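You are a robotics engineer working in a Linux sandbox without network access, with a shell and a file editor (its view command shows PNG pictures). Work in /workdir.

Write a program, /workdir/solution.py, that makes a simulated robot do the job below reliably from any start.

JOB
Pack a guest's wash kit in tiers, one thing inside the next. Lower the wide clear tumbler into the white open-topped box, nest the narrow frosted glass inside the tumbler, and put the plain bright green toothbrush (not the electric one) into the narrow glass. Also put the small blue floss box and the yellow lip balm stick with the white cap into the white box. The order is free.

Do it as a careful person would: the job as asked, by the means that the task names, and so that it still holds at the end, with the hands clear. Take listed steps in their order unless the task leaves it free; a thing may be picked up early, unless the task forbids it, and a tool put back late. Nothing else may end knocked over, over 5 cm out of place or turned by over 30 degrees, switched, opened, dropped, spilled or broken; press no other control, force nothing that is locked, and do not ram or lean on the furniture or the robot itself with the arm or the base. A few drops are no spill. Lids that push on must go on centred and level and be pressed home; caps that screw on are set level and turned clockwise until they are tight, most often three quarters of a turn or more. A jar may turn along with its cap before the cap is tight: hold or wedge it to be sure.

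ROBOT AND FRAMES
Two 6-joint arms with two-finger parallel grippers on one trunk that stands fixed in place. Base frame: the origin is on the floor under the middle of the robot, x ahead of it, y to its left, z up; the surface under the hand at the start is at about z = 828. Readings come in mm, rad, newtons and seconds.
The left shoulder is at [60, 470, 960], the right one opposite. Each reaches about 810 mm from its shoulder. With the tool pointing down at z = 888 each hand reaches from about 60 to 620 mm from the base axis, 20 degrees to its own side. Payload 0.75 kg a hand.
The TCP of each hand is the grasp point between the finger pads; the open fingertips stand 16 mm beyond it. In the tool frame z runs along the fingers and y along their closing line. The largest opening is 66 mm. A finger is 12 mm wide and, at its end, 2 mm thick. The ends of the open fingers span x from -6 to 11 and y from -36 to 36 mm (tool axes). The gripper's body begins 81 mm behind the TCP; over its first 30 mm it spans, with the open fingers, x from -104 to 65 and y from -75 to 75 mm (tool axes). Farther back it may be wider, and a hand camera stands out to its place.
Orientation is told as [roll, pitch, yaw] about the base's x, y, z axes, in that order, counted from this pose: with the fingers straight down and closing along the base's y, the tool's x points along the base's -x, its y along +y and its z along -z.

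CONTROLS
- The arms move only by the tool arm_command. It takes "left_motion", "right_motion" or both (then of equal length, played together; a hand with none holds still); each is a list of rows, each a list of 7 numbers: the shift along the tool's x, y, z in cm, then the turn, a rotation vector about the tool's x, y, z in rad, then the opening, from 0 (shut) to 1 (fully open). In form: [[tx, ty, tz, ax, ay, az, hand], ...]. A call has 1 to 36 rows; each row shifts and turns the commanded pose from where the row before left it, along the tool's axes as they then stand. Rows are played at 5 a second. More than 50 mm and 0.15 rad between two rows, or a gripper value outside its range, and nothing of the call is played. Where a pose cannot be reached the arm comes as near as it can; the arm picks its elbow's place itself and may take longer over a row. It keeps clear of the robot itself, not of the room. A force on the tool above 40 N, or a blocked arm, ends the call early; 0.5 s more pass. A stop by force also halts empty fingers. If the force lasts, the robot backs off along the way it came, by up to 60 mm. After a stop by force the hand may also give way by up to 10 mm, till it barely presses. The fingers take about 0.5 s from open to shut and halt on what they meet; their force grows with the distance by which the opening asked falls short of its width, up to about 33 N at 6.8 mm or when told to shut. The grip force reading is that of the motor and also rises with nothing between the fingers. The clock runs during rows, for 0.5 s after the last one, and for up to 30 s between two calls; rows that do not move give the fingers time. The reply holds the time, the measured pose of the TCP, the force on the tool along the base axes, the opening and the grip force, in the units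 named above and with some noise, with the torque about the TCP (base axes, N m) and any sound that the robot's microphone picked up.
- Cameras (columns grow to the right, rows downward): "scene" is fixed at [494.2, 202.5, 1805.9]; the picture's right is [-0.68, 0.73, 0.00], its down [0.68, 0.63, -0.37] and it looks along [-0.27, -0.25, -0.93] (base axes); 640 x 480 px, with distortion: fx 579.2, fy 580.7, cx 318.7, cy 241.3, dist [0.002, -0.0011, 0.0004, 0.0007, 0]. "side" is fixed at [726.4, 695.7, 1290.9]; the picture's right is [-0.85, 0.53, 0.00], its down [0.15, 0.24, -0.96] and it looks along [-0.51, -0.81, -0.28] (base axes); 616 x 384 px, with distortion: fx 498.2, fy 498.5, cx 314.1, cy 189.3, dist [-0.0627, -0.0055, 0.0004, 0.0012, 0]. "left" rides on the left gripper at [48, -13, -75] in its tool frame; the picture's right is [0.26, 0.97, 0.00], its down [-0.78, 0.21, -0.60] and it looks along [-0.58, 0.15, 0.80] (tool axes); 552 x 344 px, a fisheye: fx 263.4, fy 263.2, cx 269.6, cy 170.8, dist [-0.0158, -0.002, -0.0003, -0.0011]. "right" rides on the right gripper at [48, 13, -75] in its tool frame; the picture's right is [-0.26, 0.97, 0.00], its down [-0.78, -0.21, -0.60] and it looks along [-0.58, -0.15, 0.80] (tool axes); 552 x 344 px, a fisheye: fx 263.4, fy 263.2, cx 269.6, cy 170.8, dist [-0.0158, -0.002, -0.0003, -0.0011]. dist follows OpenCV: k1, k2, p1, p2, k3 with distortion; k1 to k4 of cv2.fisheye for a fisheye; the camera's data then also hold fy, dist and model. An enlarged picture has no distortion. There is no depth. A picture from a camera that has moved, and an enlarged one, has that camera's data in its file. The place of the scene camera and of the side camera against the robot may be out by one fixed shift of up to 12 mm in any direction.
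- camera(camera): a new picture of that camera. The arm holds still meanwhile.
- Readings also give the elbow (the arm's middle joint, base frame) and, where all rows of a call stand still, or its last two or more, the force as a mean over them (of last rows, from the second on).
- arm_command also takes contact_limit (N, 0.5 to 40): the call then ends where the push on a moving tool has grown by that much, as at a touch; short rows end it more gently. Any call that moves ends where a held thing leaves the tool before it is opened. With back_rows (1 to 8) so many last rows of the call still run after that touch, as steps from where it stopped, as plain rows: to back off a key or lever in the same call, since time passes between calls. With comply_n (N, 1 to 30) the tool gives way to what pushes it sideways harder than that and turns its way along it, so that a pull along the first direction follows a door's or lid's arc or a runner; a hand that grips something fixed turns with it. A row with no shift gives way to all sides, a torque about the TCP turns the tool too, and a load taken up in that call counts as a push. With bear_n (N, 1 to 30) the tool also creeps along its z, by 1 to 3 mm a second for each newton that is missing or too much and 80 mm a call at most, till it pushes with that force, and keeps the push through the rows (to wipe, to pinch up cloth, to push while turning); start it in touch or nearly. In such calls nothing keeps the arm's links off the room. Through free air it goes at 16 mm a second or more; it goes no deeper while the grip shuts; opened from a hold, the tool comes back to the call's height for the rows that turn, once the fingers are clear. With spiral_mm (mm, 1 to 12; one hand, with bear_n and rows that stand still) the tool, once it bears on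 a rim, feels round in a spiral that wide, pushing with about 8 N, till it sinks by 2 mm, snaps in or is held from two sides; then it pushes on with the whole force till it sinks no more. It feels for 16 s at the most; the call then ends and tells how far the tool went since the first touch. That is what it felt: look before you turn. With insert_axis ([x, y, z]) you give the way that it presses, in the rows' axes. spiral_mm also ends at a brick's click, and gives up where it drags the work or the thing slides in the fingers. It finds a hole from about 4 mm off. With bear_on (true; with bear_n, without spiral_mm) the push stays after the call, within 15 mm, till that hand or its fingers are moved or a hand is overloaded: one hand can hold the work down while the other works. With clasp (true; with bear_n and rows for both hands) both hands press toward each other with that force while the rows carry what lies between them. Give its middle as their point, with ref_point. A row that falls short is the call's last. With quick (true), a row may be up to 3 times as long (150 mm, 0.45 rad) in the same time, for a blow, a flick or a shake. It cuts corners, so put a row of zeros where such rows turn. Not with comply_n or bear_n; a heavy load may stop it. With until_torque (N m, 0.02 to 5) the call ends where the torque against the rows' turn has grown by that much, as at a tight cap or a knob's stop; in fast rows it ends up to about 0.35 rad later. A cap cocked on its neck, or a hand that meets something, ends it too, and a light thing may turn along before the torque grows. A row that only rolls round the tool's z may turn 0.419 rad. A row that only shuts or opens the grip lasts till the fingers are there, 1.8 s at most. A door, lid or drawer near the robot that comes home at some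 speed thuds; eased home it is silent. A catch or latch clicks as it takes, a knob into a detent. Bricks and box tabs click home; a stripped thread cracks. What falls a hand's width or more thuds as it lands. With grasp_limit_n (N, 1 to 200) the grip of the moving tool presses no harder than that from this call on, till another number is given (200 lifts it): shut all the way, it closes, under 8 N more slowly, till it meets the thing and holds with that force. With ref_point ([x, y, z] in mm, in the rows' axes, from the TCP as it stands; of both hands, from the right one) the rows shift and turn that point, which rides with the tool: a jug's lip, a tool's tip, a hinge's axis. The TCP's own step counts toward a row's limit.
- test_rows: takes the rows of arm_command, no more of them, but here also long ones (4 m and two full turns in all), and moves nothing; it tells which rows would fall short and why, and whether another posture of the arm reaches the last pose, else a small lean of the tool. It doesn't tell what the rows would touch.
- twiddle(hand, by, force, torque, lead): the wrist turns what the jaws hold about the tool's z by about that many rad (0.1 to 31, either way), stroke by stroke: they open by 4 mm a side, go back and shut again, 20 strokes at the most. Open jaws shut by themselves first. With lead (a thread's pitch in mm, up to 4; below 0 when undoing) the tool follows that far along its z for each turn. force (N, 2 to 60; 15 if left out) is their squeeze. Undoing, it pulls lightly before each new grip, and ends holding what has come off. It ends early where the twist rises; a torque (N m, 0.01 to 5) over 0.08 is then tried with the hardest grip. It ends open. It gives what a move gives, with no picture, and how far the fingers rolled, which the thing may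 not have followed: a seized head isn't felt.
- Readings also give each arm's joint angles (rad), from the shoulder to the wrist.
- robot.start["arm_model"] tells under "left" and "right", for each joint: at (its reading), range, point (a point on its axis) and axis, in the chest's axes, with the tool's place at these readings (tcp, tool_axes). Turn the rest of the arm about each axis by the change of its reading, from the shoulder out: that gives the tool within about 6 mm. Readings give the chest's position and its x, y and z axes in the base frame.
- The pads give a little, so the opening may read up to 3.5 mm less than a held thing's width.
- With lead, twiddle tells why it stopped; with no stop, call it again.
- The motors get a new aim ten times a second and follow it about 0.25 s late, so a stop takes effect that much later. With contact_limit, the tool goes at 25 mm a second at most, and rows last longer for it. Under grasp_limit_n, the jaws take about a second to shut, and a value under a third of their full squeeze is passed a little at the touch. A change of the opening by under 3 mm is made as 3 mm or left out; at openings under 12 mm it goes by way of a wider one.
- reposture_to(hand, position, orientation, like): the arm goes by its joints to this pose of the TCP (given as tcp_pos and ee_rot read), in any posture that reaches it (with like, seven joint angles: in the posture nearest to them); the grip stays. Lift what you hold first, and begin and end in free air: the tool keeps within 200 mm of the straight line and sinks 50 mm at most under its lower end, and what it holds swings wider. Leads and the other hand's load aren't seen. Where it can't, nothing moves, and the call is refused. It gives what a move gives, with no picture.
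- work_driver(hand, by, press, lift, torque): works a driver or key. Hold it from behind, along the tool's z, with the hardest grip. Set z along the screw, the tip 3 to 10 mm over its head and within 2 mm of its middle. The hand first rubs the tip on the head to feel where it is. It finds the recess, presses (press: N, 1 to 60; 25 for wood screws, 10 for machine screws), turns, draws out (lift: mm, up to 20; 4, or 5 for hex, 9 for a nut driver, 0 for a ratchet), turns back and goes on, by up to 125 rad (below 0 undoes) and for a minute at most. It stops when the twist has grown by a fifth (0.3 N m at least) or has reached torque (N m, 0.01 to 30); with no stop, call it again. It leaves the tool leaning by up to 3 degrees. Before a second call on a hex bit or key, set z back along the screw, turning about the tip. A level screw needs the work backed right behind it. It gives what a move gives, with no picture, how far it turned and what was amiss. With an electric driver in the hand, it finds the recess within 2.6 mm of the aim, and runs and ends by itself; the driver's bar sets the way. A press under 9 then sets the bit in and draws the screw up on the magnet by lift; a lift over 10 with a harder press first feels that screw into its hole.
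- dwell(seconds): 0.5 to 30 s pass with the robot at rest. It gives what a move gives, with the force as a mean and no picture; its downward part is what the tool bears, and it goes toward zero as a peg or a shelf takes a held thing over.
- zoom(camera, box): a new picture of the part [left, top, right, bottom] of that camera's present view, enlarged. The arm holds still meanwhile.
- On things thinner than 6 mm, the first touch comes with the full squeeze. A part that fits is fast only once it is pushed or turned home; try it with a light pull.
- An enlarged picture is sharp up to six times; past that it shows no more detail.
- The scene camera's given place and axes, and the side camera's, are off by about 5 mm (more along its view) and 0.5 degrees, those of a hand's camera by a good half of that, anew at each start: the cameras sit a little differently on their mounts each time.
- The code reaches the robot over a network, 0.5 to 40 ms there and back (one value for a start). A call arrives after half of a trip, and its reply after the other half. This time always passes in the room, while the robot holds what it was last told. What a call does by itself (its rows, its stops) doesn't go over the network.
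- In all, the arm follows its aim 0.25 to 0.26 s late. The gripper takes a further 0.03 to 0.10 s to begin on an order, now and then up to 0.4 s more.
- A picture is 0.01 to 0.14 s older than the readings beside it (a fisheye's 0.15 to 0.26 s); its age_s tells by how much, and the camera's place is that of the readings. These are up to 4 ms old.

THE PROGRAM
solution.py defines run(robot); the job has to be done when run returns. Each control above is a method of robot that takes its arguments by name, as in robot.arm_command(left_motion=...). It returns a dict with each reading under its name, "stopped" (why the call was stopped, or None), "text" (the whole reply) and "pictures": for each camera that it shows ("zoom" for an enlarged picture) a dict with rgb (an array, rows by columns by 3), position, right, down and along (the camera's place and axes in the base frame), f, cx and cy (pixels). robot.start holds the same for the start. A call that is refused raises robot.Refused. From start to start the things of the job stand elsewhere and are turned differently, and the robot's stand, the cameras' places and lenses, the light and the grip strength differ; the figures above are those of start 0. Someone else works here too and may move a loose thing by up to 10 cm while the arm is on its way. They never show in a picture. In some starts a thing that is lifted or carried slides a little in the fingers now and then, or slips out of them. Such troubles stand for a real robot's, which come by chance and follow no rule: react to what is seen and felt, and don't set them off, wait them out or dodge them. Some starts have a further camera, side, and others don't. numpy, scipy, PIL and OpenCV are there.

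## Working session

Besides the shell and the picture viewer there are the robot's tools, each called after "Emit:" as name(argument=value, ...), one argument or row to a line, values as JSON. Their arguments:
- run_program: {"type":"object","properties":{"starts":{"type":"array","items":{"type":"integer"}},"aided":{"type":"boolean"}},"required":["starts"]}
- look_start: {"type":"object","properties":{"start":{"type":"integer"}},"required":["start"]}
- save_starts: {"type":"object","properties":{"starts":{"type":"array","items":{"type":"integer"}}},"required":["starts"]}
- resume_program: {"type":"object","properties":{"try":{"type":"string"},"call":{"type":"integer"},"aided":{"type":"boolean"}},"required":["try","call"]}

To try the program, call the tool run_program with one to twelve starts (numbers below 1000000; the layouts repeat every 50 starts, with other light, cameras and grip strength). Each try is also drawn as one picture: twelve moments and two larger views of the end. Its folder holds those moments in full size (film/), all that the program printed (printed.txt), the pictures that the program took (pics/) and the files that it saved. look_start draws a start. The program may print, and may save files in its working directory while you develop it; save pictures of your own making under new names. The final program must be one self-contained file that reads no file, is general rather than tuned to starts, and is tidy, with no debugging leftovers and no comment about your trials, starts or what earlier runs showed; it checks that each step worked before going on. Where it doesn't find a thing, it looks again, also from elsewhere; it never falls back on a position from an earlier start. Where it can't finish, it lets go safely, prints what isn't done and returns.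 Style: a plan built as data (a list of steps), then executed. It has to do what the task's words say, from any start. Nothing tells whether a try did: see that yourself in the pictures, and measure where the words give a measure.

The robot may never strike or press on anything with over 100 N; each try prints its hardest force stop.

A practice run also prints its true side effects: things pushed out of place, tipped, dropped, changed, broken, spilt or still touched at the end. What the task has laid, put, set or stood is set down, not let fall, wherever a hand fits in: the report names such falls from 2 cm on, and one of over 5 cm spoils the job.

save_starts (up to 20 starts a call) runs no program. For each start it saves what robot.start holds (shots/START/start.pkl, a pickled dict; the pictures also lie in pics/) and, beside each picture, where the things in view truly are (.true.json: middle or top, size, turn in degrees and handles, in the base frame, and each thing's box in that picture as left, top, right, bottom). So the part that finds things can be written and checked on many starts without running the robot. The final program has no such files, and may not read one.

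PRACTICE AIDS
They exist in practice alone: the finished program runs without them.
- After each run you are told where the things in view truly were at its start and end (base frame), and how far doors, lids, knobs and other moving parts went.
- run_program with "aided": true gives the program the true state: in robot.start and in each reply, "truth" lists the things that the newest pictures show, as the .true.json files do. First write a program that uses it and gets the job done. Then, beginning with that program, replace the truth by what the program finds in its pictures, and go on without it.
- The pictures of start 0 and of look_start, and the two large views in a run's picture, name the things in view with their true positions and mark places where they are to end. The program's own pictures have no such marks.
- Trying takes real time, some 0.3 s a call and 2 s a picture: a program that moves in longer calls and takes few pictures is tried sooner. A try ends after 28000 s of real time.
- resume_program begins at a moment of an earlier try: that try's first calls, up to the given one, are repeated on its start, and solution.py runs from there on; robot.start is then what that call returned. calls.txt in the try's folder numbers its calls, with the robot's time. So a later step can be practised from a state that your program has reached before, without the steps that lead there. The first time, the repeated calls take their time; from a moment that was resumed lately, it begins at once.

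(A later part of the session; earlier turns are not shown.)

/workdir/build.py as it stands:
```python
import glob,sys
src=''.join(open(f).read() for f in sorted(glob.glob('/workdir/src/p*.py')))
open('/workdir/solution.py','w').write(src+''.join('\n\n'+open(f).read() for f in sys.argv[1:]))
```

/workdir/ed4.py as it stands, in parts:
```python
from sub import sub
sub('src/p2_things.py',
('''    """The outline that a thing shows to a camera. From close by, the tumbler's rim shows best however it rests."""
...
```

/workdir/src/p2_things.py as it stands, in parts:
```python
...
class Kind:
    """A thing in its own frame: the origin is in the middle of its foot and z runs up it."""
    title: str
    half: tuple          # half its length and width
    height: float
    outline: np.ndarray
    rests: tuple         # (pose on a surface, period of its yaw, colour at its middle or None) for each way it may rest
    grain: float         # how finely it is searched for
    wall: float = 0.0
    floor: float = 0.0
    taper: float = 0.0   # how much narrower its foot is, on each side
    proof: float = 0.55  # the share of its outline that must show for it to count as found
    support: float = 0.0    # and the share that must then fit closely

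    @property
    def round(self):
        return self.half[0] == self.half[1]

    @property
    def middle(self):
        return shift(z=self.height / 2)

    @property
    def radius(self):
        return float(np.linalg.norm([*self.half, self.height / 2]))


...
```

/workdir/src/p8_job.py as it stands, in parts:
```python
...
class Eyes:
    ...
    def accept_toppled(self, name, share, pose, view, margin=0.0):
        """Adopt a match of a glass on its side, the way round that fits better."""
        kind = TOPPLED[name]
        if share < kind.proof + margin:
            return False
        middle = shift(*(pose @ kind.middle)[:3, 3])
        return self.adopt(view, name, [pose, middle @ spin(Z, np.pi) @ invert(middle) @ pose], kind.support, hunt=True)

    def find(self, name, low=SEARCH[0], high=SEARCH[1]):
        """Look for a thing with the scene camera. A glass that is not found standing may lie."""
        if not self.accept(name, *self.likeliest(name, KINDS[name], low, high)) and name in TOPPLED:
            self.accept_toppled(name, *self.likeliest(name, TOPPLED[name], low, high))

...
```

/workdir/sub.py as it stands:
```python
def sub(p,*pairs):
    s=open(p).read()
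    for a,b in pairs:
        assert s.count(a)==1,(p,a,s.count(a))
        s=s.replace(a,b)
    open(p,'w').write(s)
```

Emit:
run_program(
  starts=[1,3,4,8],
  aided=true,
)

```text
start 1: the program ran to its end; ended at 778 s after 544 calls; force stops 0; side effects: none; picture: runs/049_start1/film.png
truly, at the start (base frame, mm): rinsing cup middle [491.0, 191.0, 874.0], turned -144.0 degrees; brush box middle [444.0, 19.0, 890.0], turned -171.0 degrees; toothbrush glass middle [541.0, -140.0, 881.0], turned 34.0 degrees; toothbrush middle [334.0, -70.0, 833.0], turned -90.0 degrees; floss box middle [324.0, 104.0, 853.0], turned 10.0 degrees; lip balm middle [380.0, -160.0, 856.0], turned -90.0 degrees; lip balm cap middle [380.0, -160.0, 881.0], turned -90.0 degrees
truly, at the end (base frame, mm): rinsing cup middle [468.0, 23.0, 878.0], turned -125.0 degrees; brush box middle [445.0, 20.0, 890.0], turned -171.0 degrees; toothbrush glass middle [467.0, 26.0, 897.0], turned -79.0 degrees; toothbrush middle [461.0, 13.0, 944.0], turned 168.0 degrees; floss box middle [405.0, -7.0, 857.0], turned 7.0 degrees; lip balm middle [388.0, 14.0, 860.0], turned -161.0 degrees; ultraviolet box lid middle [634.0, 420.0, 885.0], turned to -0.0 degrees (shut 0.0, open 100.0); ultraviolet box middle [616.0, 420.0, 853.0], turned -90.0 degrees
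truly, parts that move: ultraviolet box lid turns from 0 (shut) to 100 (open) degrees: -0 at the start, -0 to -0 on the way, -0 at the end; soap dispenser pump slides from 0 (shut) to 14 (open) mm: -0 at the start, -0 to -0 on the way, -0 at the end; ultraviolet box start button slides from 0 (shut) to 3 (open) mm: -0 at the start, -0 to -0 on the way, -0 at the end; battery tester test button slides from 0 (shut) to 3 (open) mm: -0 at the start, -0 to -0 on the way, -0 at the end; top vanity drawer slides from 0 (shut) to 350 (open) mm: 0 at the start, 0 to 0 on the way, 0 at the end; middle vanity drawer slides from 0 (shut) to 350 (open) mm: 0 at the start, 0 to 0 on the way, 0 at the end; top right bench drawer slides from 0 (shut) to 380 (open) mm: 0 at the start, 0 to 0 on the way, 0 at the end; battery charger power switch turns from 0 (shut) to 12 (open) degrees: -0 at the start, -0 to -0 on the way, -0 at the end
[69] Trouble: laid
[393] Trouble: the narrow glass is not where it was
[544] The wash kit is packed.

start 3: the program ran to its end; ended at 532 s after 372 calls; force stops 0; side effects: brush box was pushed out of place; picture: runs/049_start3/film.png
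truly, at the start (base frame, mm): rinsing cup middle [367.0, 171.0, 874.0], turned -68.0 degrees; brush box middle [508.0, 31.0, 890.0], turned 160.0 degrees; toothbrush glass middle [462.0, -151.0, 881.0], turned 166.0 degrees; toothbrush middle [334.0, -70.0, 833.0], turned -90.0 degrees; floss box middle [370.0, 87.0, 853.0], turned 3.0 degrees; lip balm middle [380.0, -160.0, 856.0], turned -90.0 degrees; lip balm cap middle [380.0, -160.0, 881.0], turned -90.0 degrees; cleaning sponge middle [600.0, 190.0, 843.0]
truly, at the end (base frame, mm): rinsing cup middle [428.0, 345.0, 878.0], turned 51.0 degrees; brush box middle [425.0, 320.0, 890.0], turned 84.0 degrees; toothbrush glass middle [405.0, 107.0, 881.0], turned 135.0 degrees; toothbrush middle [334.0, -70.0, 833.0], turned -90.0 degrees; floss box middle [442.0, 276.0, 857.0], turned -95.0 degrees; lip balm middle [418.0, 264.0, 860.0], turned -67.0 degrees; lip balm cap middle [418.0, 264.0, 885.0], turned -67.0 degrees; cleaning sponge middle [600.0, 190.0, 843.0]; ultraviolet box start button middle [563.0, 340.0, 861.0], slid to -0.0 (shut 0.0, open 3.0); soap dispenser pump middle [688.0, 220.0, 988.0], slid to -0.0 (shut 0.0, open 14.0); basin plug middle [700.0, 120.0, 841.0], turned -90.0 degrees; soap dispenser middle [700.0, 220.0, 895.0], turned -90.0 degrees; soap bar middle [720.0, 0.0, 841.0], turned -70.0 degrees; ultraviolet box middle [616.0, 420.0, 853.0], turned -90.0 degrees; ultraviolet box lid middle [634.0, 420.0, 885.0], turned to -0.0 degrees (shut 0.0, open 100.0)
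truly, parts that move: ultraviolet box start button slides from 0 (shut) to 3 (open) mm: -0 at the start, -0 to -0 on the way, -0 at the end; ultraviolet box lid turns from 0 (shut) to 100 (open) degrees: -0 at the start, -0 to -0 on the way, -0 at the end; soap dispenser pump slides from 0 (shut) to 14 (open) mm: -0 at the start, -0 to -0 on the way, -0 at the end; battery tester test button slides from 0 (shut) to 3 (open) mm: -0 at the start, -0 to -0 on the way, -0 at the end; battery charger power switch turns from 0 (shut) to 12 (open) degrees: -0 at the start, -0 to -0 on the way, -0 at the end
[66] Trouble: laid

start 4: the program ran to its end; ended at 208 s after 116 calls; force stops 0; side effects: none; picture: runs/049_start4/film.png
truly, at the start (base frame, mm): rinsing cup middle [330.0, 58.0, 874.0], turned 25.0 degrees; brush box middle [517.0, -13.0, 890.0], turned -130.0 degrees; toothbrush glass middle [417.0, -289.0, 881.0], turned 118.0 degrees; toothbrush middle [284.0, -120.0, 833.0], turned -90.0 degrees; floss box middle [286.0, -27.0, 853.0], turned 142.0 degrees; lip balm middle [330.0, -210.0, 856.0], turned -90.0 degrees; lip balm cap middle [330.0, -210.0, 881.0], turned -90.0 degrees; ultraviolet box lid middle [584.0, 370.0, 885.0], turned to -0.0 degrees (shut 0.0, open 100.0); battery tester test button middle [546.0, 566.0, 851.0], slid to -0.0 (shut 0.0, open 3.0); ultraviolet box middle [566.0, 370.0, 853.0], turned -90.0 degrees; ultraviolet box start button middle [513.0, 290.0, 861.0], slid to -0.0 (shut 0.0, open 3.0); rechargeable battery middle [530.0, 650.0, 853.0], turned -80.0 degrees; battery tester middle [580.0, 570.0, 848.0], turned -84.0 degrees; rechargeable battery middle [550.0, 685.0, 853.0], turned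 -80.0 degrees; soap dispenser pump middle [638.0, 170.0, 988.0], slid to -0.0 (shut 0.0, open 14.0)
truly, at the end (base frame, mm): rinsing cup middle [330.0, 58.0, 874.0], turned 25.0 degrees; brush box middle [517.0, -13.0, 890.0], turned -130.0 degrees; toothbrush glass middle [494.0, -293.0, 881.0], turned 153.0 degrees; toothbrush middle [284.0, -120.0, 833.0], turned -90.0 degrees; floss box middle [286.0, -27.0, 853.0], turned 142.0 degrees; lip balm middle [330.0, -210.0, 856.0], turned -90.0 degrees; lip balm cap middle [330.0, -210.0, 881.0], turned -90.0 degrees; soap bar middle [670.0, -50.0, 841.0], turned -70.0 degrees; battery tester test button middle [546.0, 566.0, 851.0], slid to -0.0 (shut 0.0, open 3.0); roll-on deodorant middle [780.0, -359.0, 1255.0], turned -98.0 degrees; ultraviolet box start button middle [513.0, 290.0, 861.0], slid to -0.0 (shut 0.0, open 3.0); ultraviolet box lid middle [584.0, 370.0, 885.0], turned to -0.0 degrees (shut 0.0, open 100.0); rechargeable battery middle [530.0, 650.0, 853.0], turned -80.0 degrees; ultraviolet box middle [566.0, 370.0, 853.0], turned -90.0 degrees; cotton bud pot middle [800.0, -305.0, 1249.0], turned -85.0 degrees; hair wax jar middle [800.0, -221.0, 1244.0], turned -98.0 degrees
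truly, parts that move: ultraviolet box lid turns from 0 (shut) to 100 (open) degrees: -0 at the start, -0 to -0 on the way, -0 at the end; battery tester test button slides from 0 (shut) to 3 (open) mm: -0 at the start, -0 to -0 on the way, -0 at the end; ultraviolet box start button slides from 0 (shut) to 3 (open) mm: -0 at the start, -0 to -0 on the way, -0 at the end; soap dispenser pump slides from 0 (shut) to 14 (open) mm: -0 at the start, -0 to -0 on the way, -0 at the end; basin tap lever turns from 0 (shut) to 26 (open) degrees: -0 at the start, -0 to -0 on the way, -0 at the end
[71] Trouble: laid

start 8: the program ran to its end; ended at 211 s after 117 calls; force stops 0; side effects: none; picture: runs/049_start8/film.png
truly, at the start (base frame, mm): rinsing cup middle [390.0, -21.0, 874.0], turned -66.0 degrees; brush box middle [596.0, -60.0, 890.0], turned -94.0 degrees; toothbrush glass middle [486.0, -89.0, 881.0], turned -10.0 degrees; toothbrush middle [334.0, -120.0, 833.0], turned -90.0 degrees; floss box middle [329.0, 131.0, 853.0], turned 9.0 degrees; lip balm middle [380.0, -210.0, 856.0], turned -90.0 degrees; lip balm cap middle [380.0, -210.0, 881.0], turned -90.0 degrees; cleaning sponge middle [600.0, 140.0, 843.0]; soap dispenser pump middle [688.0, 170.0, 988.0], slid to -0.0 (shut 0.0, open 14.0); ultraviolet box start button middle [563.0, 290.0, 861.0], slid to -0.0 (shut 0.0, open 3.0)
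truly, at the end (base frame, mm): rinsing cup middle [390.0, -21.0, 874.0], turned -66.0 degrees; brush box middle [596.0, -60.0, 890.0], turned -94.0 degrees; toothbrush glass middle [482.0, -81.0, 881.0], turned 21.0 degrees; toothbrush middle [334.0, -120.0, 833.0], turned -90.0 degrees; floss box middle [329.0, 131.0, 853.0], turned 9.0 degrees; lip balm middle [380.0, -210.0, 856.0], turned -90.0 degrees; lip balm cap middle [380.0, -210.0, 881.0], turned -90.0 degrees; soap bar middle [720.0, -50.0, 841.0], turned -70.0 degrees; cleaning sponge middle [600.0, 140.0, 843.0]; basin plug middle [700.0, 70.0, 841.0], turned -90.0 degrees; soap dispenser pump middle [688.0, 170.0, 988.0], slid to -0.0 (shut 0.0, open 14.0); soap dispenser middle [700.0, 170.0, 895.0], turned -90.0 degrees; ultraviolet box start button middle [563.0, 290.0, 861.0], slid to -0.0 (shut 0.0, open 3.0); battery tester test button middle [596.0, 566.0, 851.0], slid to -0.0 (shut 0.0, open 3.0); rechargeable battery middle [580.0, 650.0, 853.0], turned -80.0 degrees; ultraviolet box lid middle [634.0, 370.0, 885.0], turned to -0.0 degrees (shut 0.0, open 100.0)
truly, parts that move: soap dispenser pump slides from 0 (shut) to 14 (open) mm: -0 at the start, -0 to -0 on the way, -0 at the end; ultraviolet box start button slides from 0 (shut) to 3 (open) mm: -0 at the start, -0 to -0 on the way, -0 at the end; ultraviolet box lid turns from 0 (shut) to 100 (open) degrees: -0 at the start, -0 to -0 on the way, -0 at the end; battery tester test button slides from 0 (shut) to 3 (open) mm: -0 at the start, -0 to -0 on the way, -0 at the end
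[69] Trouble: laid
```

```bash
cd /workdir && for s in 1 3 4 8; do echo == $s; grep -E ">>|PICK|STOP|TEXT" runs/049_start$s/log.txt | cut -c1-220; done; sed -n '/^\[38[0-9]/,/^\[41[0-9]/p' runs/049_start1/log.txt | cut -c1-200 | head -40
```

```text
== 1
[29 56s] >> LAY [ 500.5 -125.5  850. ] axis [ 75.3 -65.7   2.9] 4.2840604616856535
[29 56s] PICK glass right lean 60 cost 4.3 from [ 544.4 -140.4  828. ] to [ 500.5 -125.5  850. ]
[69 108s] >> LAID [ 505.8 -120.1  850.7] {'name': 'toothbrush glass', 'centre': [546.0, -149.0, 851.0], 'size': [50.0, 50.0, 105.0], 'yaw': -131.0, 'tilt': 89, 'foot_top_z': [817.0, 885.0]}
[69 108s] >> Trouble: laid
[76 116s] >> Plan: set the tumbler aside; set the floss box aside; bring the white box within reach; put the tumbler into the white box; put the floss box into the white box; move the lip balm to where it is easier to ta
[76 116s] PICK tumbler left lean 0 cost 3.0 from [492.3 186.7 828. ] to [480. 340. 828.]
[110 188s] PICK floss left lean 20 cost 3.8 from [325.9 100.6 828. ] to [300.  60. 828.]
[143 225s] PICK box left lean 30 cost 1.9 from [445.9  14.9 828. ] to [380. 220. 828.]
[179 260s] PICK tumbler left lean 0 cost 3.2 from [479.3 338.6 828. ] to [389.7 242.3 832. ]
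[224 322s] PICK floss left lean 0 cost 7.2 from [302.2  55.6 828. ] to [384.8 170.  841. ]
[266 378s] PICK balm right lean 30 cost 2.3 from [ 381.1 -164.2  828. ] to [400.  20. 828.]
[305 430s] PICK balm left lean 20 cost 5.1 from [403.7  23.4 828. ] to [360.6 165.9 832. ]
[351 500s] >> BELIEF [ 548.2 -152.3  851.5] [ 75.2 -65.8   2.9] {'name': 'toothbrush glass', 'centre': [547.0, -148.0, 851.0], 'size': [50.0, 50.0, 105.0], 'yaw': -131.0, 'tilt': 89, 'foot_top_z': [817.0, 884.0]}
[351 500s] PICK glass right lean 60 cost 6.4 from [ 508.7 -117.7  850. ] to [400.  40. 828.]
[393 560s] >> Trouble: the narrow glass is not where it was
[408 598s] >> Plan: put the narrow glass into the tumbler; put the white box back; put the toothbrush into the narrow glass
[408 598s] PICK glass left lean 30 cost 4.0 from [401.   44.6 828. ] to [388.  239.1 844. ]
[451 655s] PICK box left lean 20 cost 3.7 from [380.3 218.2 828. ] to [445.2  17.7 828. ]
[480 686s] PICK brush right lean 70 cost 4.1 from [426. -70. 833.] to [469.   21.2 852. ]
[544 777s] >> The wash kit is packed.
== 3
[30 58s] >> LAY [ 428.  -172.7  850. ] axis [ 99.  -13.9   2.9] 5.1753930753179365
[30 58s] PICK glass right lean 60 cost 5.2 from [ 454.3 -149.   828. ] to [ 428.  -172.7  850. ]
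[66 103s] >> LAID [ 428.5 -167.3  850. ] {'name': 'toothbrush glass', 'centre': [489.0, -173.0, 851.0], 'size': [50.0, 50.0, 105.0], 'yaw': 81.0, 'tilt': 89, 'foot_top_z': [815.0, 887.0]}
[66 103s] >> Trouble: laid
[74 111s] >> Plan: set the tumbler aside; bring the white box within reach; put the tumbler into the white box; put the floss box into the white box; move the lip balm to where it is easier to take; put the lip balm into
[74 111s] PICK tumbler left lean 0 cost 4.5 from [360. 170. 828.] to [460. 460. 828.]
[106 182s] PICK box left lean 30 cost 1.9 from [501.8  28.3 828. ] to [420. 320. 828.]
[141 221s] PICK tumbler left lean 0 cost 3.2 from [463.  463.5 828. ] to [422.9 344.8 832. ]
[188 278s] PICK floss left lean 0 cost 6.9 from [363.7  85.5 828. ] to [436.6 273.6 841. ]
[237 356s] PICK balm right lean 30 cost 2.3 from [ 371.9 -162.4  828. ] to [400.  20. 828.]
[277 408s] PICK balm left lean 20 cost 4.6 from [399.6  22.4 828. ] to [412.  263.7 832. ]
[329 474s] >> BELIEF [ 482.4 -174.8  851.5] [ 98.9 -14.3   2.9] {'name': 'toothbrush glass', 'centre': [489.0, -172.0, 851.0], 'size': [50.0, 50.0, 105.0], 'yaw': 81.0, 'tilt': 88, 'foot_top_z': [815.0, 887.0]}
[329 474s] PICK glass right lean 70 cost 4.6 from [ 430.4 -167.3  850. ] to [400. 100. 828.]
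[372 532s] >> STOOD [399.6 104.4 828. ] {'name': 'toothbrush glass', 'centre': [405.0, 107.0, 881.0], 'size': [50.0, 50.0, 105.0], 'yaw': 135.0, 'tilt': 0, 'foot_top_z': [828.0, 933.0]}
== 4
[32 54s] >> LAY [ 494.4 -299.7  850. ] axis [-65.4  75.6   2.9] 2.7816956481203587
[32 54s] PICK glass right lean 50 cost 2.8 from [ 421.4 -288.3  828. ] to [ 494.4 -299.7  850. ]
[71 107s] >> LAID [ 496.7 -298.5  850.5] {'name': 'toothbrush glass', 'centre': [459.0, -258.0, 851.0], 'size': [50.0, 50.0, 105.0], 'yaw': 39.0, 'tilt': 89, 'foot_top_z': [818.0, 884.0]}
[71 107s] >> Trouble: laid
[80 119s] >> Plan: set the narrow glass aside; set the lip balm aside; bring the white box within reach; put the tumbler into the white box; put the floss box into the white box; put the lip balm into the white box; put 
[80 119s] >> BELIEF [ 462.1 -258.4  851.5] [-64.9  76.    2.9] {'name': 'toothbrush glass', 'centre': [459.0, -258.0, 851.0], 'size': [50.0, 50.0, 105.0], 'yaw': 39.0, 'tilt': 89, 'foot_top_z': [818.0, 884.0]}
[80 119s] PICK glass right lean 60 cost 1.9 from [ 496.1 -298.4  850. ] to [ 500. -300.  828.]
[116 207s] >> STOOD [ 498.3 -295.   828. ] {'name': 'toothbrush glass', 'centre': [494.0, -293.0, 881.0], 'size': [50.0, 50.0, 105.0], 'yaw': 153.0, 'tilt': 0, 'foot_top_z': [828.0, 933.0]}
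== 8
[28 56s] >> LAY [ 517.4 -143.1  850. ] axis [-71.2 -70.2   2.9] 5.6716350649884095
[28 56s] PICK glass right lean 60 cost 5.7 from [487.2 -85.3 828. ] to [ 517.4 -143.1  850. ]
[69 112s] >> LAID [ 516.3 -139.   851.6] {'name': 'toothbrush glass', 'centre': [477.0, -177.0, 851.0], 'size': [50.0, 50.0, 105.0], 'yaw': 134.0, 'tilt': 89, 'foot_top_z': [817.0, 884.0]}
[69 112s] >> Trouble: laid
[76 120s] >> Plan: set the narrow glass aside; bring the white box within reach; put the tumbler into the white box; move the floss box to where it is easier to take; put the floss box into the white box; put the lip bal
[76 120s] >> BELIEF [ 480.5 -174.1  851.5] [-71.5 -69.9   2.9] {'name': 'toothbrush glass', 'centre': [477.0, -177.0, 851.0], 'size': [50.0, 50.0, 105.0], 'yaw': 134.0, 'tilt': 89, 'foot_top_z': [817.0, 884.0]}
[76 120s] PICK glass right lean 50 cost 4.1 from [ 518.  -137.5  850. ] to [480. -80. 828.]
[117 211s] >> STOOD [484.3 -77.8 828. ] {'name': 'toothbrush glass', 'centre': [482.0, -81.0, 881.0], 'size': [50.0, 50.0, 105.0], 'yaw': 21.0, 'tilt': 0, 'foot_top_z': [828.0, 933.0]}
[381 548s]   settle [ 0.3  0.3 -0.1] 0.3
[382 548s]   fit r box:0.9/0.19? gla:1.0/0.27! jump 0.0  held [400.6  40.7 897.2] tilt 0.2 true [400.0, 46.0, 897.0] 2
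[383 548s]   fit s gla:1.0/0.66 jump 1.4  held [401.9  40.2 897. ] tilt 1.0 true [400.0, 46.0, 897.0] 2
[384 550s]   settle [-0.1 -0.4  0.2] 0.2
[385 551s]   lower [1.4 0.3 1.7] F [2.7, 1.6, 3.2]
[388 555s]   lower [0.1 0.5 8.9] F [-9.0, -7.9, 6.7]
[388 555s] LETGO glass [400.3  41.1 828.9]
[389 557s]   fingers 66.0 -> 66.0
[391 560s]   fit r box:0.8/0.18! gla:1.0/0.27! jump 0.0 
[392 560s]   fit s box:1.0/0.87 jump 0.0 
[393 560s]   fit s gla:1.0/0.51? jump 0.0 
[393 560s]   fit s gla:1.0/0.51? jump 0.0 
[393 560s]   fit r gla:1.0/0.26! jump 0.0 
[393 560s]   fit r gla:1.0/0.28! jump 0.0 
[393 560s] >> Trouble: the narrow glass is not where it was
[400 571s]   fit s gla:1.0/0.53? jump 0.0 
[402 575s]   fingers 66.0 -> 66.0
[405 586s]   fit l box:0.9/0.99 tum:1.0/0.93 flo:0.6/0.81 bal:0.3/0.75? bru:0.8/0.90 jump 0.6 
[405 586s]   fit l gla:1.0/0.80 jump 0.4 
[406 586s]   fit s gla:1.0/0.58 jump 0.3 
[408 598s] >> Plan: put the narrow glass into the tumbler; put the white box back; put the toothbrush into the narrow glass
[408 598s] PICK glass left lean 30 cost 4.0 from [401.   44.6 828. ] to [388.  239.1 844. ]
[410 608s]   fingers 66.0 -> 66.0
```

```bash
cd /workdir && diff -u src_043/p3_vision.py src/p3_vision.py; diff -u src_043/p4_belief.py src/p4_belief.py; diff -u src_043/p5_room.py src/p5_room.py; diff -u src_043/p7_arm.py src/p7_arm.py; awk 'length>128 {print FILENAME": "FNR": "length}' src/*.py
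```

```text
--- src_043/p3_vision.py	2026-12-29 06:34:25.680950080 +0000
+++ src/p3_vision.py	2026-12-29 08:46:24.269206681 +0000
@@ -38,15 +38,18 @@
         warmth = (r - b) / (r + b + 12)
         hue = (g - b) / np.maximum(r - b, 8)
         shade = np.log(top + 15)
+        self.wood = ((warmth > 0.14) & (hue > 0.22) & (hue < 0.62) & (top > 45)).astype(np.float32)
         colours = [np.minimum((0.27 - np.abs(warmth)) / 0.15, (top - 70) / 40) - np.abs(2 * g - r - b) / (top + 12),
                    (b - g - 2) / (b + 15) / 0.2, (g - np.maximum(r, b)) / (g + 15) / 0.2,
-                   np.minimum((hue - 0.55) / 0.15, (warmth - 0.2) / 0.15), (60 - top) / 25]
+                   np.minimum((hue - 0.55) / 0.15, (warmth - 0.2) / 0.15), (60 - top) / 25, self.wood]
         colours = np.clip(colours, 0, 1)
-        contrasts = [colours[WHITE] + 0.7 * np.log(b + 15), shade / 0.12, -warmth / 0.04, -shade / 0.3, -warmth / 0.05]
+        disc = cv2.getStructuringElement(cv2.MORPH_ELLIPSE, (5, 5))
+        lines = np.maximum(*(cv2.morphologyEx(shade, hat, disc) for hat in (cv2.MORPH_TOPHAT, cv2.MORPH_BLACKHAT)))
+        glaze = -warmth / 0.04 + 0.7 * np.log1p(cv2.GaussianBlur(lines, (0, 0), 0.8) / 0.02)
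+        contrasts = [colours[WHITE] + 0.7 * np.log(b + 15), shade / 0.12, -warmth / 0.04, glaze, -shade / 0.3, -warmth / 0.05]
         self.cues = np.vstack([*colours, *contrasts])
         robot = (top < 40) & (b < r + 12), (top < 100) & (np.abs(warmth) < 0.1)    # surely, and maybe
         self.black, self.dim = (cv2.morphologyEx(mask.astype(np.float32), cv2.MORPH_OPEN, np.ones((7, 7))) for mask in robot)
-        self.wood = ((warmth > 0.14) & (hue > 0.22) & (hue < 0.62) & (top > 45)).astype(np.float32)
 
     def project(self, points):
         """Pixels of points in the camera's frame."""
--- src_043/p4_belief.py	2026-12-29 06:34:25.681018325 +0000
+++ src/p4_belief.py	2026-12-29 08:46:24.269320091 +0000
@@ -192,8 +192,8 @@
         """Fit these things' outlines to a view and learn from those that it bears out."""
         if not names:
             return {}
-        outlines = [finger_outline(self.opening[view.camera]) if name == "fingers" else outline_of(name, self.pose(name))
-                    for name in names]
+        outlines = [finger_outline(self.opening[view.camera]) if name == "fingers" else
+                    outline_of(name, self.pose(name), self.eye(view)) for name in names]
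         for name in set(names) & set(KINDS):
             self.reset((name, "warp"), spread(0.35, 0.15))
         values, vectors = np.linalg.eigh(self.cov)
src/p4_belief.py: 157: 129
src/p6_plan.py: 51: 129
src/p6_plan.py: 302: 129
src/p6_plan.py: 325: 130
src/p8_job.py: 323: 129
```

```bash
cd /workdir && cat src/p7_arm.py; grep -nE "#|\"\"\"" src/p3_vision.py src/p4_belief.py src/p5_room.py | cut -c1-190
```

```text
# ---------------------------------------------------------------- moving

class Arm:
    """Moves one hand to true poses, and makes up for the sag and the friction of its joints."""

    def __init__(self, robot, belief, hand):
        self.robot, self.belief, self.hand, self.model = robot, belief, hand, belief.arms[hand]
        self.command, self.opening = belief.read[hand], WIDEST
        self.inch_below = 0.0                       # the bend of the elbow under which the arm goes by inches
        self.sense = np.zeros(6)                    # the way that each joint last moved
        self.lag = np.tile([0.0, 1.0], (6, 1))      # each joint's offset, and its friction as a share of the usual
        self.doubt = np.tile(np.diag([0.008, 0.2]) ** 2, (6, 1, 1))

    @property
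    def pose(self):
        return self.belief.tool(self.hand)

    @property
    def joints(self):
        return self.model.inverse(self.belief.read[self.hand])

    @property
    def width(self):
        return self.belief.opening[self.hand]

    def usual(self, q):
        """The usual sag and friction of the joints in this posture."""
        reach = self.model.lever(q)
        return (np.array([0, -10 + 42 * reach, 3, 0, 0, 0]) / 1000, np.array([3.5, 5 + 38 * reach, 13, 3, 7, 4]) / 1000)

    def learn(self, drift):
        sag, friction = self.usual(self.joints)
        slopes = np.stack([np.ones(6), -self.sense * friction], 1)
        self.doubt[:, 0, 0] += drift ** 2
        spread_ = np.einsum("jab,jb->ja", self.doubt, slopes)
        gain = spread_ / ((spread_ * slopes).sum(1, keepdims=True) + 0.002 ** 2)
        surprise = self.joints - self.model.inverse(self.command) - sag - (self.lag * slopes).sum(1)
        self.lag += gain * surprise[:, None]
        self.doubt -= gain[:, :, None] * spread_[:, None, :]

    def play(self, poses, **options):
        """Command these poses, one a row."""
        before = np.concatenate([self.command[None], poses[:-1]])
        steps = np.vstack([np.tile(step / count, (count, 1)) for step in step_of(invert(before) @ poses)
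                           for count in [int(extent(step) / 42) + 1]])
        for part in np.array_split(steps, (len(steps) - 1) // 36 + 1):
            rows = [[*(step[:3] / 10).tolist(), *step[3:].tolist(), self.opening / WIDEST] for step in part]
            reply = self.robot.arm_command(**{self.hand + "_motion": rows}, **options)
            self.belief.note(reply)
            self.command = functools.reduce(np.matmul, nudge(part), self.command)
            if reply["stopped"]:
                self.command, self.sense = self.belief.read[self.hand], np.zeros(6)
                self.doubt[:, 0, 0] += 0.01 ** 2
                raise (Overload if "force" in reply["stopped"] else Trouble)(f"the {self.hand} arm {reply['stopped']}")

    def follow(self, path, pace, touching=False):
        """Go through these joint readings, at most `pace` mm a row. A stretched arm that is stopped goes on by inches."""
        for tries_left in (2, 1, 0):
            try:
                return self.pass_through(path, pace, touching)
            except Overload:
                if not tries_left or self.joints[2] > self.model.EASY_BEND + 0.2:
                    raise
                self.inch_below = max(self.inch_below, self.joints[2] + 0.15)
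                path = path[np.abs(path - self.joints).max(1).argmin():]

    def pass_through(self, path, pace, touching):
        path = np.vstack([self.joints, path])
        poses = self.model.forward(path)
        length = np.cumsum(np.append(0, extent(step_of(invert(poses[:-1]) @ poses[1:])) + 1e-6))
        count = int(length[-1] / pace * np.pi / 2) + 2
        calls = count // 30 + 1
        ease = 0.5 - 0.5 * np.cos(np.linspace(0, np.pi, count // calls + 1))
        for call in range(calls):
            way = np.stack([np.interp((call + ease) / calls * length[-1], length, joint) for joint in path.T], 1)
            stages = [stage for before, q in zip(way, way[1:]) for stage in self.stages(before, q)]
            for first in range(0, len(stages), 32):
                aims = [self.aim(*stage) for stage in stages[first:first + 32]]
                self.play(self.model.forward(np.array(aims + aims[-1:])))
            if not touching:
                self.learn(0.002 + 0.01 * np.abs(way[-1] - way[0]).max())

    def stages(self, before, q):
        """The rows for one step, as (joints, their change, those that rest).

        By inches, shoulder and elbow take turns, the one that lifts first, so that their friction does not add up.
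        """
        change = q - before
        if min(before[2], q[2]) > self.inch_below:
            return [(q, change, [])]
        count, rows = int(max(abs(change[1]) / 0.01, abs(change[2]) / 0.02)) + 1, []
        first, second = (1, 2) if change[1] < change[2] else (2, 1)
        for point in np.linspace(before, q, count + 1)[1:]:
            halfway = point - change / count * (np.arange(6) == second)
            rows += [(halfway, np.sign(change), [second])] * 2 + [(point, np.sign(change), [first])] * 2
        return rows

    def aim(self, q, change, resting_joints):
        """The command that brings the joints to q."""
        self.sense = np.clip(self.sense + change / 0.002, -1, 1)
        self.sense[resting_joints] = 0
        sag, friction = self.usual(q)
        return q - sag - self.lag[:, 0] + 0.9 * self.sense * friction * self.lag[:, 1]

    def glide(self, pose, pace=14.0, touching=False):
        """Go straight to a pose, or as near as the joints allow."""
        path = self.belief.joints(self.hand, blend(self.pose, pose, np.linspace(0, 1, 9)[1:]), 0.3)
        self.follow(np.clip(path, self.model.LOW - 0.15, self.model.HIGH + 0.08), pace, touching)

    def settle(self, pose, beyond=0.0, pace=14.0):
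        """Go straight to a pose, and correct until a point this far below the TCP is where it should be."""
        point = invert(pose) @ shift(z=-beyond) @ pose
        for _ in range(4):
            self.glide(pose, pace)
            miss = ((self.pose - pose) @ point)[:3, 3]
            if np.linalg.norm(miss) < 1.6 and np.linalg.norm(step_of(invert(pose) @ self.pose)[3:]) < 1.2 * DEG:
                break
        if np.hypot(*miss[:2]) > 6.5 or abs(miss[Z]) > 9:
            raise Trouble(f"the {self.hand} hand does not get to its aim")

    def lower(self, pose, stage, landing=False):
        """Go down to a pose in stages until the hand no longer follows. Returns how far it stays above the pose."""
        start, give = self.pose, 4.5 if landing else 7.0
        count = int(max(start[Z, 3] - pose[Z, 3], 0) / stage) + 1
        for aim in blend(start, pose, np.arange(1, count + 1) / count):
            self.glide(aim, touching=True)
            height = self.pose[Z, 3]
            if height - aim[Z, 3] > give:
                if landing:
                    break
                self.glide(shift(z=-5) @ aim, touching=True)
                if height - self.pose[Z, 3] < 2.5:
                    break
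            if not landing:
                self.learn(0.004)
        return self.pose[Z, 3] - pose[Z, 3]

    def set_fingers(self, opening, **options):
        self.opening = opening
        self.doubt[:, 0, 0] += 0.005 ** 2
        self.play(np.stack([self.command] * 3), **options)
src/p3_vision.py:3:# ---------------------------------------------------------------- pictures
src/p3_vision.py:14:    """The outline samples that face the camera, for one or many poses of a thing."""
src/p3_vision.py:15:    owner: np.ndarray    # the pose that each belongs to
src/p3_vision.py:16:    point: np.ndarray    # in the thing's frame
src/p3_vision.py:20:    grain: np.ndarray    # mm for one step across the outline
src/p3_vision.py:22:    across: np.ndarray   # pixels for one such step
src/p3_vision.py:23:    clear: np.ndarray    # in the picture and not hidden
src/p3_vision.py:27:    """One picture, its lens, and how much each pixel looks like each cue."""
src/p3_vision.py:51:        robot = (top < 40) & (b < r + 12), (top < 100) & (np.abs(warmth) < 0.1)    # surely, and maybe
src/p3_vision.py:55:        """Pixels of points in the camera's frame."""
src/p3_vision.py:80:        """Outline of a thing at these poses in the camera's frame; `box` is the pose of a box that may hide it."""
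src/p3_vision.py:103:        """The share of the outline that the picture bears out at each pose, to within `slack` steps."""
src/p3_vision.py:117:        """How many steps outward of each traced sample its edge lies, and whether one was found."""
src/p3_vision.py:136:    """Which of these points, given in a camera's frame, the box's walls hide from it."""
src/p3_vision.py:149:    """Likely poses of a thing that rests at this level between two corners, as (share matched, pose), best first."""
src/p4_belief.py:3:# ---------------------------------------------------------------- where everything truly is
src/p4_belief.py:17:    """A thing lies at pivot @ (its error) @ rest, in the frame of the hand or thing that bears it, or of the base."""
src/p4_belief.py:25:    clear: float     # share of the outline that is not hidden
src/p4_belief.py:26:    support: float   # share of that which the picture bears out
src/p4_belief.py:28:    bare: float      # share of the outline that has surely nothing before it, not even a glass
src/p4_belief.py:29:    vacant: float    # share of that which shows no edge
src/p4_belief.py:41:    """One Gaussian over the errors of the cameras, the arms' readings and the things' poses."""
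src/p4_belief.py:77:        """The true pose of a hand that reads so."""
src/p4_belief.py:87:        """What the joints read when the hand is truly at this pose."""
src/p4_belief.py:108:        """Note a thing at this pose; its error turns about the TCP if a hand bears it, else about its middle."""
src/p4_belief.py:115:        """Keep the box's present pose as its home, which later pictures refine along with the cameras."""
src/p4_belief.py:128:        """Whether it is known where a thing and whatever bears it are."""
src/p4_belief.py:139:        """Make a view of a new picture."""
src/p4_belief.py:148:        """The box's pose in the camera's frame, where it may hide this thing."""
src/p4_belief.py:154:        """A mask of the pixels where the robot or other things may stand before this one."""
src/p4_belief.py:165:        """Each thing's pose before the camera, and how it moves with the whitened errors z."""
src/p4_belief.py:170:        """Search the errors that move the outlines most, for the best coarse match."""
src/p4_belief.py:192:        """Fit these things' outlines to a view and learn from those that it bears out."""
src/p4_belief.py:201:        root = np.hstack([np.zeros((len(root), len(names))), root])    # each outline may also look swollen or shrunk
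src/p4_belief.py:237:    """Steps across the outline for each small shift and turn of the thing."""
src/p5_room.py:3:# ---------------------------------------------------------------- clearances
src/p5_room.py:6:    """The distance from a corner of a solid, given how far a point lies outside each of its faces."""
src/p5_room.py:12:    """A thing as points along its edges and as a distance function."""
src/p5_room.py:26:        self.sunk = np.full(len(self.points), 20.0 if kind.round else 30.0)    # a thing may come close to the counter
src/p5_room.py:43:    """The same for a hand. Its parts are given by x, y and how far they lie behind the fingertips."""
src/p5_room.py:63:        self.sunk = np.where(self.points[:, Z] > 0, 8.0, 0.0)    # the fingertips may come close to the counter
src/p5_room.py:85:    """A mask of the pixels that these (name, pose) things cover."""
src/p5_room.py:97:    """Where the counter has been seen bare. Anything else behind its front edge counts as clutter.
src/p5_room.py:100:    """
src/p5_room.py:113:        """Let a view vote on each cell that neither the robot nor one of these things hides."""
src/p5_room.py:151:    """The least gap between a body at each pose and the (name, pose) things and the counter, up to 40."""
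```

```bash
cd /workdir && python3 - <<'E'
from sub import sub
sub('src/p2_things.py',
 ("""    wall: float = 0.0
    floor: float = 0.0
    taper: float = 0.0   # how much narrower its foot is, on each side
    proof: float = 0.55  # the share of its outline that must show for it to count as found
    support: float = 0.0    # and the share that must then fit closely
""","""    wall: float = 0.0
    floor: float = 0.0
    taper: float = 0.0      # how much narrower its foot is, on each side
    proof: float = 0.55     # the share of its outline that must show for it to count as found
    support: float = 0.0    # and the share that must then fit closely
"""),
 ("    half: tuple          # half","    half: tuple             # half"),
 ("    rests: tuple         # (pose","    rests: tuple            # (pose"),
 ("    grain: float         # how","    grain: float            # how"))
sub('src/p8_job.py',
 ("A glass that is not found standing may lie.","A glass or tumbler that is not found standing may lie."),
 ("Adopt a match of a glass on its side, the way round that fits better.","Adopt a match of a glass or tumbler on its side, the way round that fits better."))
E
python3 build.py && python3 -c "import solution" && grep -nE "open\(|pickle|truth|TODO|debug|start [0-9]" solution.py; tail -15 solution.py; rm -rf src_050; cp -r src src_050; cp solution.py cand_050.py
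```

```text
            if np.linalg.norm((pose_ @ KINDS[name].middle)[:2, 3] - pose[:2, 3]) < max(KINDS[name].half) + 25]
    return shift(z=max([pose[Z, 3] + LIFT] + [top + FINGERTIP + 15 for top in tops]) - pose[Z, 3]) @ pose


def run(robot):
    job = Job(robot)
    for _ in range(ATTEMPTS):
        try:
            if not job.attempt() or not job.undone():
                break
        except (Trouble, robot.Refused) as trouble:
            print("Trouble:", trouble)
    else:
        job.withdraw()
    print("Not done: " + "; ".join(job.undone()) if job.undone() else "The wash kit is packed.")
```

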